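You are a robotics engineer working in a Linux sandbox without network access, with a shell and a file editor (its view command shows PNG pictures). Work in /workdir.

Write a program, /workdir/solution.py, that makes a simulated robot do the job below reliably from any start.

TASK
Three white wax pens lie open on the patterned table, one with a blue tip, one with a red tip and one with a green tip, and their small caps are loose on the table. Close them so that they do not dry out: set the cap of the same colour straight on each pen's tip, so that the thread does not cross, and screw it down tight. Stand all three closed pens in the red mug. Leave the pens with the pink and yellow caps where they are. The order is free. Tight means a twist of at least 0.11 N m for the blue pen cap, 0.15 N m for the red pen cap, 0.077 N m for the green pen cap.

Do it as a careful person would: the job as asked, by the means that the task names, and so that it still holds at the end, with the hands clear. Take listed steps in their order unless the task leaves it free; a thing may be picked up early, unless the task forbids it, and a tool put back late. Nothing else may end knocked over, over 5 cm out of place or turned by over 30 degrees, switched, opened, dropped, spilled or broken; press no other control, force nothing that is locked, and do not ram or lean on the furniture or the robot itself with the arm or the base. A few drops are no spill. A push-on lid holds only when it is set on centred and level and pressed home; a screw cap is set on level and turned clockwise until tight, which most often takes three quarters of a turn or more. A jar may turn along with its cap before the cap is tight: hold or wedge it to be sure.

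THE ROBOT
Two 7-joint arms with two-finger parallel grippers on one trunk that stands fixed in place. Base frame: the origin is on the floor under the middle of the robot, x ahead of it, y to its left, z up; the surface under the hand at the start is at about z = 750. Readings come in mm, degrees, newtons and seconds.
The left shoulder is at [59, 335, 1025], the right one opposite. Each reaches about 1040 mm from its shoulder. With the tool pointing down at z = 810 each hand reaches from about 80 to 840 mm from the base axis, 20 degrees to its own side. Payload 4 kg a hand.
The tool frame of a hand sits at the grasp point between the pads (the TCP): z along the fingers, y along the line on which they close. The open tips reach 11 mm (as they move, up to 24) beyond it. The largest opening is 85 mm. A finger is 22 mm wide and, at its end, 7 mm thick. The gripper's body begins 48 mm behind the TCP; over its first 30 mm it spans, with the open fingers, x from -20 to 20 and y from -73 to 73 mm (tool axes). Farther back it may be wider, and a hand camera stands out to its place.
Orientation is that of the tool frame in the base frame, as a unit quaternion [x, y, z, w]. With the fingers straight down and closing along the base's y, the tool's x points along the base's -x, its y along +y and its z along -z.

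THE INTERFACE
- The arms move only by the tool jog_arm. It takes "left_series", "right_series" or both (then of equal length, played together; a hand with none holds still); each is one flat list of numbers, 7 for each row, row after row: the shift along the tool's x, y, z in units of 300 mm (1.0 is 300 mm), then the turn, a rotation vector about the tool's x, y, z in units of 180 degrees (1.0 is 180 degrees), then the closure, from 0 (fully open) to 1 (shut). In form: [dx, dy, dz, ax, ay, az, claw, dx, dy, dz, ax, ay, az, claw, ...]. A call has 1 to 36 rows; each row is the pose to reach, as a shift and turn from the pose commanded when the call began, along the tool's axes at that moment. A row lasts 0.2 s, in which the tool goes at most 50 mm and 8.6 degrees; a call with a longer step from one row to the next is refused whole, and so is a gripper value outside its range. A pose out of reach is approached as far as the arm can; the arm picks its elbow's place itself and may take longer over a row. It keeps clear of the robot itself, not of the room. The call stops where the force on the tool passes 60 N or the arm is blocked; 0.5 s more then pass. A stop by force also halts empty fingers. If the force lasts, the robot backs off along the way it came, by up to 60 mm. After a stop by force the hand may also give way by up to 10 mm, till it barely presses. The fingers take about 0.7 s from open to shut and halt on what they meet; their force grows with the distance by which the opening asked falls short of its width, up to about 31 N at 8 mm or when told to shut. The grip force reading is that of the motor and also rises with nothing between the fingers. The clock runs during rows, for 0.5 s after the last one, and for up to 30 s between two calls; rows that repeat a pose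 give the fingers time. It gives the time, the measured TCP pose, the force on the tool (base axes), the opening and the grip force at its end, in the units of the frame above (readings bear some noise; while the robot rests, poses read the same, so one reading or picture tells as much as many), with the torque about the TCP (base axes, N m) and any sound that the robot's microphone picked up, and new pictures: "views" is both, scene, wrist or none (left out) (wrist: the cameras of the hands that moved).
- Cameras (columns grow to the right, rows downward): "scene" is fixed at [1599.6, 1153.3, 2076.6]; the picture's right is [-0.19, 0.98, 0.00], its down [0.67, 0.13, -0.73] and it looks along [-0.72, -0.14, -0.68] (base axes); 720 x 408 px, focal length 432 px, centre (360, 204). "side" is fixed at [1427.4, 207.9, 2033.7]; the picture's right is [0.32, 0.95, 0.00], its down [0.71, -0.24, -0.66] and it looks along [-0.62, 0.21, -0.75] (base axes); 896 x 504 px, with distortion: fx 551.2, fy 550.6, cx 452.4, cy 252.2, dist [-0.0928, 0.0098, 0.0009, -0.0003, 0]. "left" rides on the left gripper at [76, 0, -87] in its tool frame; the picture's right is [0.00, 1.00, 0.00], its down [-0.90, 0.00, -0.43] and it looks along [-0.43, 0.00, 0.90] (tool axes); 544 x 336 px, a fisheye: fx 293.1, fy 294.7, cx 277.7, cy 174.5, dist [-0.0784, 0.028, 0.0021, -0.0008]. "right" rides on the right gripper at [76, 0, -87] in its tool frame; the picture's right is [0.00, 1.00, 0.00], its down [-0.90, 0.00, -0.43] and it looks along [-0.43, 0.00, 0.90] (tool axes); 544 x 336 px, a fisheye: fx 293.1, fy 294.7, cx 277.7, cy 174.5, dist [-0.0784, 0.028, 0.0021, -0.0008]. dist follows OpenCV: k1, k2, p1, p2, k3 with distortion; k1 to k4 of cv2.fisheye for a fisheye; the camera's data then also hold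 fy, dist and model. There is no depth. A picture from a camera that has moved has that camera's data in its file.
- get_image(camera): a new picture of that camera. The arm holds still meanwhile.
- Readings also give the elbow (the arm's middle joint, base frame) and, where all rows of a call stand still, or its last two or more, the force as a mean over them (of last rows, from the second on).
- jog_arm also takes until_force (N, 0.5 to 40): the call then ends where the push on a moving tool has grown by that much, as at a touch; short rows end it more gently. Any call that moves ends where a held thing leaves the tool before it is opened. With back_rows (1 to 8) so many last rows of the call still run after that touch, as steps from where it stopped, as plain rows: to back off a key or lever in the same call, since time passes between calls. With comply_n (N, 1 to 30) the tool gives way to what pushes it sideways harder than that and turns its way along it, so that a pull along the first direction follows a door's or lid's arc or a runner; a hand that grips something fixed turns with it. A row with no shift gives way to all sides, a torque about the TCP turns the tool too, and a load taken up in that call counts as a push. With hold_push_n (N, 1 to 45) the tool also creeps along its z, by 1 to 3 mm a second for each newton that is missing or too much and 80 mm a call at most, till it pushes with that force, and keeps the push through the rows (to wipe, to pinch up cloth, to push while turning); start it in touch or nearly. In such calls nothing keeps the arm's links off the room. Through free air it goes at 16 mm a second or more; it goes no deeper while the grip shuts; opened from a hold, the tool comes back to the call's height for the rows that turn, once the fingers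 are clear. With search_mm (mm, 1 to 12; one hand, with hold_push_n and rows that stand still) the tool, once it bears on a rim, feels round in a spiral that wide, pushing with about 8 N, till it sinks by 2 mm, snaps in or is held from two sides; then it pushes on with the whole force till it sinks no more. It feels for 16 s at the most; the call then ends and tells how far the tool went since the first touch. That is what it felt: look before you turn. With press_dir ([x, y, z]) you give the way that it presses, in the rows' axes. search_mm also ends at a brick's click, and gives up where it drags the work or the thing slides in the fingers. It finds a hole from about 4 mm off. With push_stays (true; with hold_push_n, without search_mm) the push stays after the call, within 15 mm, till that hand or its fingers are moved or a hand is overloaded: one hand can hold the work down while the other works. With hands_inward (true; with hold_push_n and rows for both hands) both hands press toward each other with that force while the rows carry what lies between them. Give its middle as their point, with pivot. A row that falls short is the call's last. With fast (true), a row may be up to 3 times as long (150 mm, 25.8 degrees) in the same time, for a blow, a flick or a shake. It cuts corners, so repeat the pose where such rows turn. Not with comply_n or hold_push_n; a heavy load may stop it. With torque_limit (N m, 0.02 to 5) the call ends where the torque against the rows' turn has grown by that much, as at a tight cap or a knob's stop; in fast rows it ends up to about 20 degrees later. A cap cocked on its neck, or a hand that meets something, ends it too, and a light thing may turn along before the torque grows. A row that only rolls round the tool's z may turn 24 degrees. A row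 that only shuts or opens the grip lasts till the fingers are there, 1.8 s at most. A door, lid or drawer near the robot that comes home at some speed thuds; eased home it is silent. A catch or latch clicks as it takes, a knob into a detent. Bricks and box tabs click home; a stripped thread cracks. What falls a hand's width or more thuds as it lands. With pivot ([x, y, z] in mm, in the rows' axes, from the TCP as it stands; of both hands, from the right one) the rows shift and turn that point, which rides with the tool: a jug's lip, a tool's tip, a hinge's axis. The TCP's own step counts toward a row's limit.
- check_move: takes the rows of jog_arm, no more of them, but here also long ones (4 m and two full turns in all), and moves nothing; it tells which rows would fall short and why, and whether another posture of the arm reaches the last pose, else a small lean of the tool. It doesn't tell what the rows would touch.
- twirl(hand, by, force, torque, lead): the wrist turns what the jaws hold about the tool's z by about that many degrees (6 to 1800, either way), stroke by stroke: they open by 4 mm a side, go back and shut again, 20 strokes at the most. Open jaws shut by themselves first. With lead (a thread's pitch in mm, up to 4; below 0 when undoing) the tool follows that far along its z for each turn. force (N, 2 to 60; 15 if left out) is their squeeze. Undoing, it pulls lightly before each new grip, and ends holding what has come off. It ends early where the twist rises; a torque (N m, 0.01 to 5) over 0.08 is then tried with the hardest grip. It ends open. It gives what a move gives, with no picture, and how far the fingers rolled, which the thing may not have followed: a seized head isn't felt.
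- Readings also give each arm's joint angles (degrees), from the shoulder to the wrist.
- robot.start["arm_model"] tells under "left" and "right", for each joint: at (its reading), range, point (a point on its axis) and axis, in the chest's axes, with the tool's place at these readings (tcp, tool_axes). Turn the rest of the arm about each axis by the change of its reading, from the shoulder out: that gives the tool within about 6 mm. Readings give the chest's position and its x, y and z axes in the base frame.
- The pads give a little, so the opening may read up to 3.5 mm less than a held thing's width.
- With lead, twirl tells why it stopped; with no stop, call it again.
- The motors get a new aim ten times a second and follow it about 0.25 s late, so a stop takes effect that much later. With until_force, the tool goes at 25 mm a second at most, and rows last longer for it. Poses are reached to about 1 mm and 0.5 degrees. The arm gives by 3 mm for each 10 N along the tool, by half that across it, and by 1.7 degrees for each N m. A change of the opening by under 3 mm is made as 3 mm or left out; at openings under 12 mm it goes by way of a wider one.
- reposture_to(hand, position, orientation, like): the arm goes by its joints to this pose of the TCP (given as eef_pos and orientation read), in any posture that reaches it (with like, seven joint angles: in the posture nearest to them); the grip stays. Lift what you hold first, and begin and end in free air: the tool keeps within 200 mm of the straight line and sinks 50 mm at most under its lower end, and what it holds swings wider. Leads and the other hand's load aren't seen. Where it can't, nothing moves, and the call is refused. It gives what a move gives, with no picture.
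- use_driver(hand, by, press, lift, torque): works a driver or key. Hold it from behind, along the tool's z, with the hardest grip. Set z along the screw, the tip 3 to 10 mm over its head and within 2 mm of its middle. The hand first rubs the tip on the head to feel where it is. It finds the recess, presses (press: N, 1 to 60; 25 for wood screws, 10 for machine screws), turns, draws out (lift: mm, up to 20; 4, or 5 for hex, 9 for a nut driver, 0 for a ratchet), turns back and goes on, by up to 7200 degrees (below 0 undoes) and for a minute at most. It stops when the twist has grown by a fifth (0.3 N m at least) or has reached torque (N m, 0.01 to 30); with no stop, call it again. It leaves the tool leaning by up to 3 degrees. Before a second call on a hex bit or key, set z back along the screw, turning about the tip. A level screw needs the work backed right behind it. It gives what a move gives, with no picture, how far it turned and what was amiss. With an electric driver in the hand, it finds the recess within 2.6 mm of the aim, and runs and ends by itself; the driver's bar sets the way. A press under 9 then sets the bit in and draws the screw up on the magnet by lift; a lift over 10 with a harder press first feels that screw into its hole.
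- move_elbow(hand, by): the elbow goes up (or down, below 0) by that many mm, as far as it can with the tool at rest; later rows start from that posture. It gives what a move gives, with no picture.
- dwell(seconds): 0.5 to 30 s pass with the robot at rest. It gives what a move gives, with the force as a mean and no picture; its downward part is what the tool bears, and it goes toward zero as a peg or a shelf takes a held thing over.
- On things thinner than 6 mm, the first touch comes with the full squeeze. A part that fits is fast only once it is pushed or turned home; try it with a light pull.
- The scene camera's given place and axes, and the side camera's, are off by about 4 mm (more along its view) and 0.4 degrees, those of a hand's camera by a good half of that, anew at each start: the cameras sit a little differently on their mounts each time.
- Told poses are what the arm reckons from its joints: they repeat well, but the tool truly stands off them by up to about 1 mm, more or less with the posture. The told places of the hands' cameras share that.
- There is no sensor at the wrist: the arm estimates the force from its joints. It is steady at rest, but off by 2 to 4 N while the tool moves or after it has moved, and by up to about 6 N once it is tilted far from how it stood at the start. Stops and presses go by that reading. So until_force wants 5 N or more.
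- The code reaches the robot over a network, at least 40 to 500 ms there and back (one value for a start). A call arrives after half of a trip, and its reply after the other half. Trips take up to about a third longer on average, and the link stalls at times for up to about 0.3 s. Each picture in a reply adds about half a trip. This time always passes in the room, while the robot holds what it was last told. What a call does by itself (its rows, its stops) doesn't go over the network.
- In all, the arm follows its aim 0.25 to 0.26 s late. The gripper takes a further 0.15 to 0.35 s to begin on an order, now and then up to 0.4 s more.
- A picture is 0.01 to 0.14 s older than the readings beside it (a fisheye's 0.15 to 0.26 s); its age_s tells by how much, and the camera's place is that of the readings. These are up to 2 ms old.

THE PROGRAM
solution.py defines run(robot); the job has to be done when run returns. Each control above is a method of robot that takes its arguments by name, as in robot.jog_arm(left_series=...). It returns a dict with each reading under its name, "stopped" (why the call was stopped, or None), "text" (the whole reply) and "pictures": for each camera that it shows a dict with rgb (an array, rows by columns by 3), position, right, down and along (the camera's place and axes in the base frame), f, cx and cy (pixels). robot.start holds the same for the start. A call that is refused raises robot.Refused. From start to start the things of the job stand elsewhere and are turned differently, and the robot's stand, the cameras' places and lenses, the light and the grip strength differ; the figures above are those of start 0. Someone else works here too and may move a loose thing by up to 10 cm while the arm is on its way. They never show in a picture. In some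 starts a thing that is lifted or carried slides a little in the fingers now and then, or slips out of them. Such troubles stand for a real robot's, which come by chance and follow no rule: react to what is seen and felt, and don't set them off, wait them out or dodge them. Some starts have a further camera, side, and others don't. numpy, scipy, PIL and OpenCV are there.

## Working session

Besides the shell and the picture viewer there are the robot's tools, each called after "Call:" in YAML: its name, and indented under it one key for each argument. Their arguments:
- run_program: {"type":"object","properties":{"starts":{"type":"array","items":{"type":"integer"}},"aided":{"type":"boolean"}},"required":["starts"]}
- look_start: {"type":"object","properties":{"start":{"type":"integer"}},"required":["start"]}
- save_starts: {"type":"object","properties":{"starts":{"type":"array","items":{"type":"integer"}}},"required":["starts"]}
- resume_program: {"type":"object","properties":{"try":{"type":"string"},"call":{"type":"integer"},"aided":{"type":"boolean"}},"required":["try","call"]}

Start 0 reads:
t: 0.0
left_eef_pos: [504.7, 202.1, 1013.3]
left_orientation: [0.0, 1.0, 0.0, 0.0]
left_wrist_force: [0.0, 0.0, 0.0]
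left_moment: [0.0, 0.0, 0.0]
left_opening: 85.2
left_gripper_force: 0.1
left_joint angles: [-8.0, 27.2, -37.5, 83.2, 16.7, 75.3, 149.4]
left_elbow: [246.0, 363.2, 1401.0]
right_eef_pos: [497.7, -218.2, 978.7]
right_orientation: [0.0, 1.0, 0.0, 0.0]
right_wrist_force: [0.0, 0.0, 0.0]
right_moment: [0.0, 0.0, 0.0]
right_opening: 85.2
right_gripper_force: 0.1
right_joint angles: [-21.1, 34.3, -57.9, 89.2, 29.8, 73.3, 138.9]
right_elbow: [273.9, -421.0, 1376.1]
chest position: [0.0, -0.0, 1024.7]
chest axes: [[1.0, -0.0002, 0.0], [0.0002, 1.0, 0.0], [0.0, 0.0, 1.0]]
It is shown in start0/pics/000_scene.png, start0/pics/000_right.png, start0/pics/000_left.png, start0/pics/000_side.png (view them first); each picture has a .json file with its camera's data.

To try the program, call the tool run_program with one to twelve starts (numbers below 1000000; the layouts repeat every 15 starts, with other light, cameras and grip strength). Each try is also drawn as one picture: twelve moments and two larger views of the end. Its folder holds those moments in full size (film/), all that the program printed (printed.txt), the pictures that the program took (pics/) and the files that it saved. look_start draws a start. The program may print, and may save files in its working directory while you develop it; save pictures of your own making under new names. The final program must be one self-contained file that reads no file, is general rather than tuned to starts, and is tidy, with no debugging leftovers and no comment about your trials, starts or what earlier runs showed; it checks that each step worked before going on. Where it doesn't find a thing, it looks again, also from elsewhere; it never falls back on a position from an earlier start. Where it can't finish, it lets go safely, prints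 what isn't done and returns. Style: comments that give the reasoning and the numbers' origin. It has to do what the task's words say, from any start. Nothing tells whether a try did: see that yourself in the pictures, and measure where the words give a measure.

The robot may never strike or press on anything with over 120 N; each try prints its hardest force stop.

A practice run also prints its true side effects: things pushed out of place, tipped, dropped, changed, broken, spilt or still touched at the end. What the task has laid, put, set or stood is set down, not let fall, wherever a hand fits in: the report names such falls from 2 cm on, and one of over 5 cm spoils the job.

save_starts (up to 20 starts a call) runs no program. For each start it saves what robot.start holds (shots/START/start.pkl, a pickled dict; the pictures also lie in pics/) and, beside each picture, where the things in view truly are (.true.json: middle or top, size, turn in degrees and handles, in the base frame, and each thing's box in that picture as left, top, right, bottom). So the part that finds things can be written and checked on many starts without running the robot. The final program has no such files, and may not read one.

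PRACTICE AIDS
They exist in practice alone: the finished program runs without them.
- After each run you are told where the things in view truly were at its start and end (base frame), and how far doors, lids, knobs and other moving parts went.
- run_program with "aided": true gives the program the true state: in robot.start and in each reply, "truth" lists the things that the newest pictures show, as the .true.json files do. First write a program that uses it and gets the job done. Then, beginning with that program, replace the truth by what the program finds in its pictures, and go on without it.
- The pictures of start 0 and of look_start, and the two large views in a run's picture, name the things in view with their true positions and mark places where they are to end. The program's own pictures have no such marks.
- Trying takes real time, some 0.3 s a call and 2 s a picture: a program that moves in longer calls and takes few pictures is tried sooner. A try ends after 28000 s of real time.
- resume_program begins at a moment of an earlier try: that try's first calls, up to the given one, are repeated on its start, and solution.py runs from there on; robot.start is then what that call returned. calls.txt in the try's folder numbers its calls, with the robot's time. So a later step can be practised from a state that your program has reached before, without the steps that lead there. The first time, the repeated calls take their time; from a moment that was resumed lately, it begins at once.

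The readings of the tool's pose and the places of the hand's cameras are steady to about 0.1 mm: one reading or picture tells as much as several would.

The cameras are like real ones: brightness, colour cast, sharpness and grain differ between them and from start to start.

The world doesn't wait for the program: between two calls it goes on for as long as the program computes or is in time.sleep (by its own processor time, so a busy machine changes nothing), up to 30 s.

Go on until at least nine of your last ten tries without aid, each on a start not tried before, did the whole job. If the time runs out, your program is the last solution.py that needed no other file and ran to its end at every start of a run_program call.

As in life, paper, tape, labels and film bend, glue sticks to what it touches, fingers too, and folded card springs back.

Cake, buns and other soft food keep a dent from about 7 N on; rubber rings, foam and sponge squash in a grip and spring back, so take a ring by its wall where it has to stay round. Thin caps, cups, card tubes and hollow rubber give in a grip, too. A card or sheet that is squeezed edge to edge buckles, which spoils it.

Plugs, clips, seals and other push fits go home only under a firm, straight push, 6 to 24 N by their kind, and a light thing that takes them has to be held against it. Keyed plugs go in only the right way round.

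```bash
cd /workdir; ls -laR . | head -60; cat start0/pics/*.json; nproc; free -g; python3 -c "import cv2, scipy, numpy; print(cv2.__version__, scipy.__version__, numpy.__version__)"; python3 --version; pip list 2>/dev/null
```

```text
.:
total 16
drwxr-xr-x  4 agent agent 4096 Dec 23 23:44 .
drwxr-xr-x 22 root  root  4096 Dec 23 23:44 ..
drwxr-xr-x  2 agent agent 4096 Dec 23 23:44 pics
drwxr-xr-x  3 agent agent 4096 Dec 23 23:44 start0

./pics:
total 8
drwxr-xr-x 2 agent agent 4096 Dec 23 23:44 .
drwxr-xr-x 4 agent agent 4096 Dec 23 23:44 ..

./start0:
total 12
drwxr-xr-x 3 agent agent 4096 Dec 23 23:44 .
drwxr-xr-x 4 agent agent 4096 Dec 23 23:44 ..
drwxr-xr-x 2 agent agent 4096 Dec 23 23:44 pics

./start0/pics:
total 1852
drwxr-xr-x 2 agent agent   4096 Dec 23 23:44 .
drwxr-xr-x 3 agent agent   4096 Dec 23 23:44 ..
-rw-r--r-- 1 agent agent    271 Jan  1  1970 000_left.json
-rw-r--r-- 1 agent agent 304770 Jan  1  1970 000_left.png
-rw-r--r-- 1 agent agent    270 Jan  1  1970 000_right.json
-rw-r--r-- 1 agent agent 293572 Jan  1  1970 000_right.png
-rw-r--r-- 1 agent agent    198 Jan  1  1970 000_scene.json
-rw-r--r-- 1 agent agent 528445 Jan  1  1970 000_scene.png
-rw-r--r-- 1 agent agent    275 Jan  1  1970 000_side.json
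-rw-r--r-- 1 agent agent 733684 Jan  1  1970 000_side.png
{"position": [428.6, 202.0, 1100.5], "right": [0.0013, 1.0, -0.0008], "down": [0.9029, -0.0008, 0.4298], "along": [0.4298, -0.0012, -0.9029], "f": 293.1, "cx": 277.7, "cy": 174.5, "fy": 294.7, "dist": [-0.0784, 0.028, 0.0021, -0.0008], "model": "fisheye", "age_s": 0.224}{"position": [422.8, -219.1, 1065.8], "right": [0.0012, 1.0, -0.0001], "down": [0.9024, -0.0011, 0.431], "along": [0.431, -0.0006, -0.9024], "f": 293.1, "cx": 277.7, "cy": 174.5, "fy": 294.7, "dist": [-0.0784, 0.028, 0.0021, -0.0008], "model": "fisheye", "age_s": 0.191}{"position": [1599.6, 1153.3, 2076.6], "right": [-0.1873, 0.9823, 0.0], "down": [0.6674, 0.1273, -0.7338], "along": [-0.7208, -0.1374, -0.6794], "f": 432.5, "cx": 360.0, "cy": 204.0, "age_s": 0.045}{"position": [1427.4, 207.9, 2033.7], "right": [0.3246, 0.9458, 0.0], "down": [0.7127, -0.2446, -0.6575], "along": [-0.6219, 0.2134, -0.7535], "f": 551.2, "cx": 452.4, "cy": 252.2, "fy": 550.6, "dist": [-0.0928, 0.0098, 0.0009, -0.0003, 0], "model": "radial", "age_s": 0.021}2
               total        used        free      shared  buff/cache   available
Mem:               3           0           3           0           0           3
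Swap:              0           0           0
4.12.0 1.16.1 2.3.5
Python 3.13.15
```

View /workdir/start0/pics/000_scene.png

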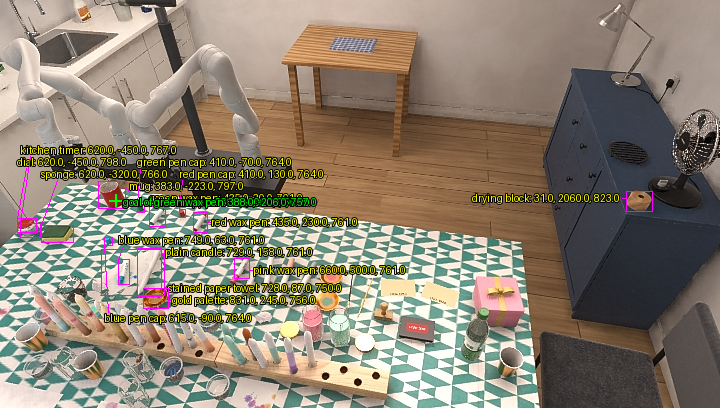

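View /workdir/start0/pics/000_right.png

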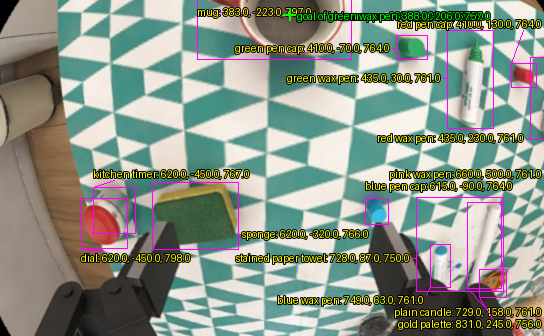

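View /workdir/start0/pics/000_left.png

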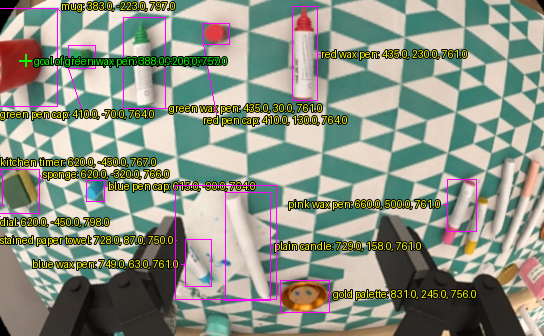

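View /workdir/start0/pics/000_side.png

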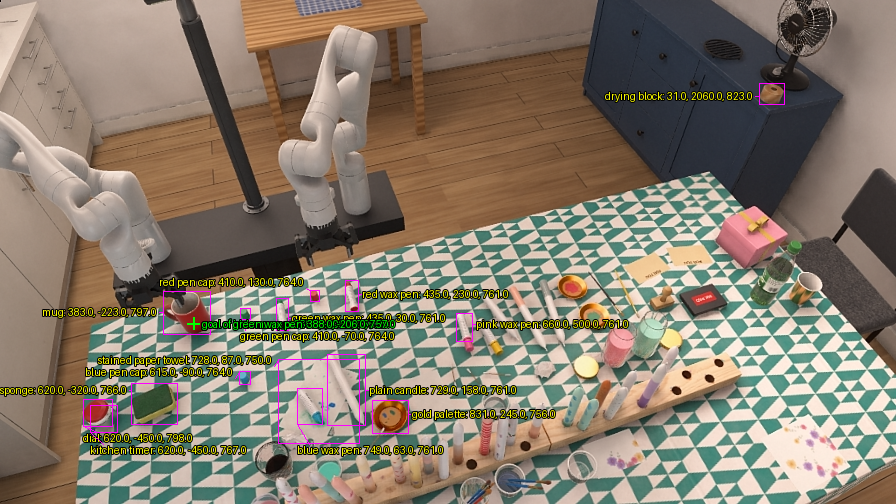

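Call:
save_starts:
  starts: [0,1,2,3,4,5,6,7,8,9,10,11,12,13,14,15,16,17,18,19]

```text
shots/0: start.pkl, pics/000_scene.true.json, pics/000_right.true.json, pics/000_left.true.json, pics/000_side.true.json
shots/1: start.pkl, pics/000_scene.true.json, pics/000_right.true.json, pics/000_left.true.json, pics/000_side.true.json
shots/2: start.pkl, pics/000_scene.true.json, pics/000_right.true.json, pics/000_left.true.json, pics/000_side.true.json
shots/3: start.pkl, pics/000_scene.true.json, pics/000_right.true.json, pics/000_left.true.json, pics/000_side.true.json
shots/4: start.pkl, pics/000_scene.true.json, pics/000_right.true.json, pics/000_left.true.json, pics/000_side.true.json
shots/5: start.pkl, pics/000_scene.true.json, pics/000_right.true.json, pics/000_left.true.json, pics/000_side.true.json
shots/6: start.pkl, pics/000_scene.true.json, pics/000_right.true.json, pics/000_left.true.json, pics/000_side.true.json
shots/7: start.pkl, pics/000_scene.true.json, pics/000_right.true.json, pics/000_left.true.json, pics/000_side.true.json
shots/8: start.pkl, pics/000_scene.true.json, pics/000_right.true.json, pics/000_left.true.json, pics/000_side.true.json
shots/9: start.pkl, pics/000_scene.true.json, pics/000_right.true.json, pics/000_left.true.json, pics/000_side.true.json
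shots/10: start.pkl, pics/000_scene.true.json, pics/000_right.true.json, pics/000_left.true.json, pics/000_side.true.json
shots/11: start.pkl, pics/000_scene.true.json, pics/000_right.true.json, pics/000_left.true.json, pics/000_side.true.json
shots/12: start.pkl, pics/000_scene.true.json, pics/000_right.true.json, pics/000_left.true.json, pics/000_side.true.json
shots/13: start.pkl, pics/000_scene.true.json, pics/000_right.true.json, pics/000_left.true.json, pics/000_side.true.json
shots/14: start.pkl, pics/000_scene.true.json, pics/000_right.true.json, pics/000_left.true.json, pics/000_side.true.json
shots/15: start.pkl, pics/000_scene.true.json, pics/000_right.true.json, pics/000_left.true.json, pics/000_side.true.json
shots/16: start.pkl, pics/000_scene.true.json, pics/000_right.true.json, pics/000_left.true.json, pics/000_side.true.json
shots/17: start.pkl, pics/000_scene.true.json, pics/000_right.true.json, pics/000_left.true.json, pics/000_side.true.json
shots/18: start.pkl, pics/000_scene.true.json, pics/000_right.true.json, pics/000_left.true.json, pics/000_side.true.json
shots/19: start.pkl, pics/000_scene.true.json, pics/000_right.true.json, pics/000_left.true.json, pics/000_side.true.json
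```

```bash
cd /workdir; ls -R shots/0 shots/1; cat shots/0/pics/000_side.true.json; echo; python3 -c "
import pickle
d=pickle.load(open('shots/0/start.pkl','rb'))
for k,v in d.items():
    if k=='pictures':
        for c,p in v.items(): print(c,{a:(b.shape if a=='rgb' else b) for a,b in p.items()})
    else: print(k,v)
"
```

```text
shots/0:
pics
start.pkl

shots/0/pics:
000_left.json
000_left.png
000_left.true.json
000_right.json
000_right.png
000_right.true.json
000_scene.json
000_scene.png
000_scene.true.json
000_side.json
000_side.png
000_side.true.json

shots/1:
pics
start.pkl

shots/1/pics:
000_left.json
000_left.png
000_left.true.json
000_right.json
000_right.png
000_right.true.json
000_scene.json
000_scene.png
000_scene.true.json
000_side.json
000_side.png
000_side.true.json
{"time_s": 0.0, "things": [{"name": "blue wax pen", "centre": [749.0, 63.0, 761.0], "size": [22.0, 22.0, 111.0], "yaw": 110.0, "tilt": 90, "foot_top_z": [748.0, 775.0], "box": [297, 388, 322, 424]}, {"name": "mug", "top": [388.0, -206.0, 757.0], "size": [51.0, 51.0], "yaw": -106.0}, {"name": "drying block", "centre": [31.0, 2060.0, 823.0], "size": [80.0, 80.0, 47.0], "yaw": 151.0, "tilt": 0, "foot_top_z": [800.0, 847.0], "box": [759, 83, 784, 104]}, {"name": "red wax pen", "centre": [435.0, 230.0, 761.0], "size": [22.0, 22.0, 111.0], "yaw": -90.0, "tilt": 90, "foot_top_z": [747.0, 775.0], "box": [345, 280, 358, 311]}, {"name": "green wax pen", "centre": [435.0, 30.0, 761.0], "size": [22.0, 22.0, 111.0], "yaw": -90.0, "tilt": 90, "foot_top_z": [747.0, 775.0], "box": [276, 298, 288, 330]}, {"name": "mug", "centre": [383.0, -223.0, 797.0], "size": [116.0, 78.0, 95.0], "yaw": -106.0, "tilt": 0, "foot_top_z": [750.0, 845.0], "handles": [[368.0, -275.0, 805.0]], "box": [163, 291, 210, 334]}, {"name":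 "sponge", "centre": [620.0, -320.0, 766.0], "corners": [[659.0, -358.0, 753.0], [640.0, -270.0, 753.0], [581.0, -282.0, 753.0], [600.0, -370.0, 779.0]], "top_z": 782.0, "box": [131, 383, 177, 424]}, {"name": "green pen cap", "centre": [410.0, -70.0, 764.0], "size": [22.0, 22.0, 28.0], "yaw": -90.0, "tilt": 0, "foot_top_z": [750.0, 778.0], "box": [240, 308, 250, 319]}, {"name": "red pen cap", "centre": [410.0, 130.0, 764.0], "size": [22.0, 22.0, 28.0], "yaw": -90.0, "tilt": 0, "foot_top_z": [750.0, 778.0], "box": [310, 290, 319, 301]}, {"name": "blue pen cap", "centre": [615.0, -90.0, 764.0], "size": [22.0, 22.0, 28.0], "yaw": -90.0, "tilt": 0, "foot_top_z": [750.0, 778.0], "box": [239, 371, 250, 384]}, {"name": "dial", "centre": [620.0, -450.0, 798.0], "moves": "turns", "axis": [0.0, 0.0, -1.0], "pivot": [620.0, -450.0, 789.0], "now": 0.0, "shut_open": [0.0, 355.0], "box": [83, 399, 112, 426]}, {"name": "plain candle", "centre": [729.0, 158.0, 761.0], "size": [22.0, 22.0, 219.0], "yaw": 101.0, "tilt": 90, "foot_top_z": [747.0, 775.0], "box": [327, 354, 365, 425]}, {"name": "kitchen timer", "centre": [620.0, -450.0, 767.0], "size": [62.0, 62.0, 34.0], "yaw": -90.0, "tilt": 0, "foot_top_z": [750.0, 784.0], "box": [90, 405, 117, 432]}, {"name": "stained paper towel", "centre": [728.0, 87.0, 750.0], "corners": [[846.0, 75.0, 750.0], [688.0, 198.0, 750.0], [611.0, 99.0, 750.0], [769.0, -24.0, 750.0]], "top_z": 750.0, "own_corners": [[846.0, 75.0, 750.0], [688.0, 198.0, 750.0], [611.0, 99.0, 750.0], [769.0, -24.0, 750.0]], "lies_open": 1.0, "box": [278, 359, 359, 443]}, {"name": "pink wax pen", "centre": [660.0, 500.0, 761.0], "size": [22.0, 22.0, 111.0], "yaw": 84.0, "tilt": 90, "foot_top_z": [747.0, 775.0], "box": [456, 313, 472, 341]}, {"name": "gold palette", "centre": [831.0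, 245.0, 756.0], "size": [86.0, 84.0, 13.0], "yaw": -90.0, "tilt": 0, "foot_top_z": [750.0, 763.0], "box": [372, 400, 408, 433]}]}
stopped None
text t: 0.0
left_eef_pos: [504.7, 202.1, 1013.3]
left_orientation: [0.0, 1.0, 0.0, 0.0]
left_wrist_force: [0.0, 0.0, 0.0]
left_moment: [0.0, 0.0, 0.0]
left_opening: 85.2
left_gripper_force: 0.1
left_joint angles: [-8.0, 27.2, -37.5, 83.2, 16.7, 75.3, 149.4]
left_elbow: [246.0, 363.2, 1401.0]
right_eef_pos: [497.7, -218.2, 978.7]
right_orientation: [0.0, 1.0, 0.0, 0.0]
right_wrist_force: [0.0, 0.0, 0.0]
right_moment: [0.0, 0.0, 0.0]
right_opening: 85.2
right_gripper_force: 0.1
right_joint angles: [-21.1, 34.3, -57.9, 89.2, 29.8, 73.3, 138.9]
right_elbow: [273.9, -421.0, 1376.1]
chest position: [0.0, -0.0, 1024.7]
chest axes: [[1.0, -0.0002, 0.0], [0.0002, 1.0, 0.0], [0.0, 0.0, 1.0]]
t 0.0
left_eef_pos [504.7, 202.1, 1013.3]
left_orientation [0.0, 1.0, 0.0, 0.0]
left_wrist_force [0.0, 0.0, 0.0]
left_moment [0.0, 0.0, 0.0]
left_opening 85.2
left_gripper_force 0.1
left_joint angles [-8.0, 27.2, -37.5, 83.2, 16.7, 75.3, 149.4]
left_elbow [246.0, 363.2, 1401.0]
right_eef_pos [497.7, -218.2, 978.7]
right_orientation [0.0, 1.0, 0.0, 0.0]
right_wrist_force [0.0, 0.0, 0.0]
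right_moment [0.0, 0.0, 0.0]
right_opening 85.2
right_gripper_force 0.1
right_joint angles [-21.1, 34.3, -57.9, 89.2, 29.8, 73.3, 138.9]
right_elbow [273.9, -421.0, 1376.1]
chest position [0.0, -0.0, 1024.7]
chest axes [[1.0, -0.0002, 0.0], [0.0002, 1.0, 0.0], [0.0, 0.0, 1.0]]
scene {'position': array([1599.6, 1153.3, 2076.6]), 'right': array([-0.1873,  0.9823,  0.    ]), 'down': array([ 0.6674,  0.1273, -0.7338]), 'along': array([-0.7208, -0.1374, -0.6794]), 'f': 432.5, 'cx': 360.0, 'cy': 204.0, 'age_s': 0.045, 'rgb': (408, 720, 3)}
right {'position': array([ 422.8, -219.1, 1065.8]), 'right': array([ 1.2e-03,  1.0e+00, -1.0e-04]), 'down': array([ 0.9024, -0.0011,  0.431 ]), 'along': array([ 4.310e-01, -6.000e-04, -9.024e-01]), 'f': 293.1, 'cx': 277.7, 'cy': 174.5, 'fy': 294.7, 'dist': array([-0.0784,  0.028 ,  0.0021, -0.0008]), 'model': 'fisheye', 'age_s': 0.191, 'rgb': (336, 544, 3)}
left {'position': array([ 428.6,  202. , 1100.5]), 'right': array([ 1.3e-03,  1.0e+00, -8.0e-04]), 'down': array([ 9.029e-01, -8.000e-04,  4.298e-01]), 'along': array([ 0.4298, -0.0012, -0.9029]), 'f': 293.1, 'cx': 277.7, 'cy': 174.5, 'fy': 294.7, 'dist': array([-0.0784,  0.028 ,  0.0021, -0.0008]), 'model': 'fisheye', 'age_s': 0.224, 'rgb': (336, 544, 3)}
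side {'position': array([1427.4,  207.9, 2033.7]), 'right': array([0.3246, 0.9458, 0.    ]), 'down': array([ 0.7127, -0.2446, -0.6575]), 'along': array([-0.6219,  0.2134, -0.7535]), 'f': 551.2, 'cx': 452.4, 'cy': 252.2, 'fy': 550.6, 'dist': array([-0.0928,  0.0098,  0.0009, -0.0003,  0.    ]), 'model': 'radial', 'age_s': 0.021, 'rgb': (504, 896, 3)}
arm_model {'left': {'at': [-8.0, 27.2, -37.46, 83.16, 16.67, 75.3, 149.41], 'range': [[-175.0, 175.0], [-126.0, 126.0], [-175.0, 175.0], [2.0, 145.0], [-175.0, 175.0], [-117.0, 117.0], [-175.0, 175.0]], 'point': [[60.0, 330.0, -128.4], [59.3, 335.3, 0.0], [153.6, 355.0, 187.1], [246.1, 362.9, 376.0], [416.8, 254.7, 324.8], [504.9, 202.4, 297.9], [504.7, 202.2, 130.4]], 'axis': [[0.0, 0.0, -1.0], [-0.1392, 0.9903, 0.0], [0.4526, 0.0636, 0.8894], [0.4252, 0.8614, -0.278], [0.8322, -0.4928, -0.2542], [0.5094, 0.8605, -0.0005], [-0.0007, -0.0002, -1.0]], 'slides': [False, False, False, False, False, False, False], 'tcp': [504.6, 202.1, -11.6], 'tool_axes': [[-1.0, 0.0006, 0.0007], [0.0006, 1.0, -0.0002], [-0.0007, -0.0002, -1.0]]}, 'right': {'at': [-21.07, 34.25, -57.89, 89.18, 29.84, 73.26, 138.89], 'range': [[-175.0, 175.0], [-126.0, 126.0], [-175.0, 175.0], [2.0, 145.0], [-175.0, 175.0], [-117.0, 117.0], [-175.0, 175.0]], 'point': [[60.0, -330.0, -128.4], [58.1, -335.0, 0.0], [166.3, -383.5, 173.9], [273.8, -421.4, 350.8], [421.3, -285.4, 294.0], [497.7, -218.6, 263.5], [497.7, -218.3, 96.1]], 'axis': [[0.0, 0.0, 1.0], [0.3596, 0.9331, 0.0], [-0.5252, 0.2024, -0.8266], [-0.4622, 0.7477, 0.4768], [-0.7219, -0.6295, 0.2873], [-0.6572, 0.7537, 0.0001], [-0.0005, -0.0006, 1.0]], 'slides': [False, False, False, False, False, False, False], 'tcp': [497.7, -218.2, -46.0], 'tool_axes': [[-1.0, 0.0005, -0.0005], [0.0005, 1.0, 0.0006],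 [0.0005, 0.0006, -1.0]]}}
```

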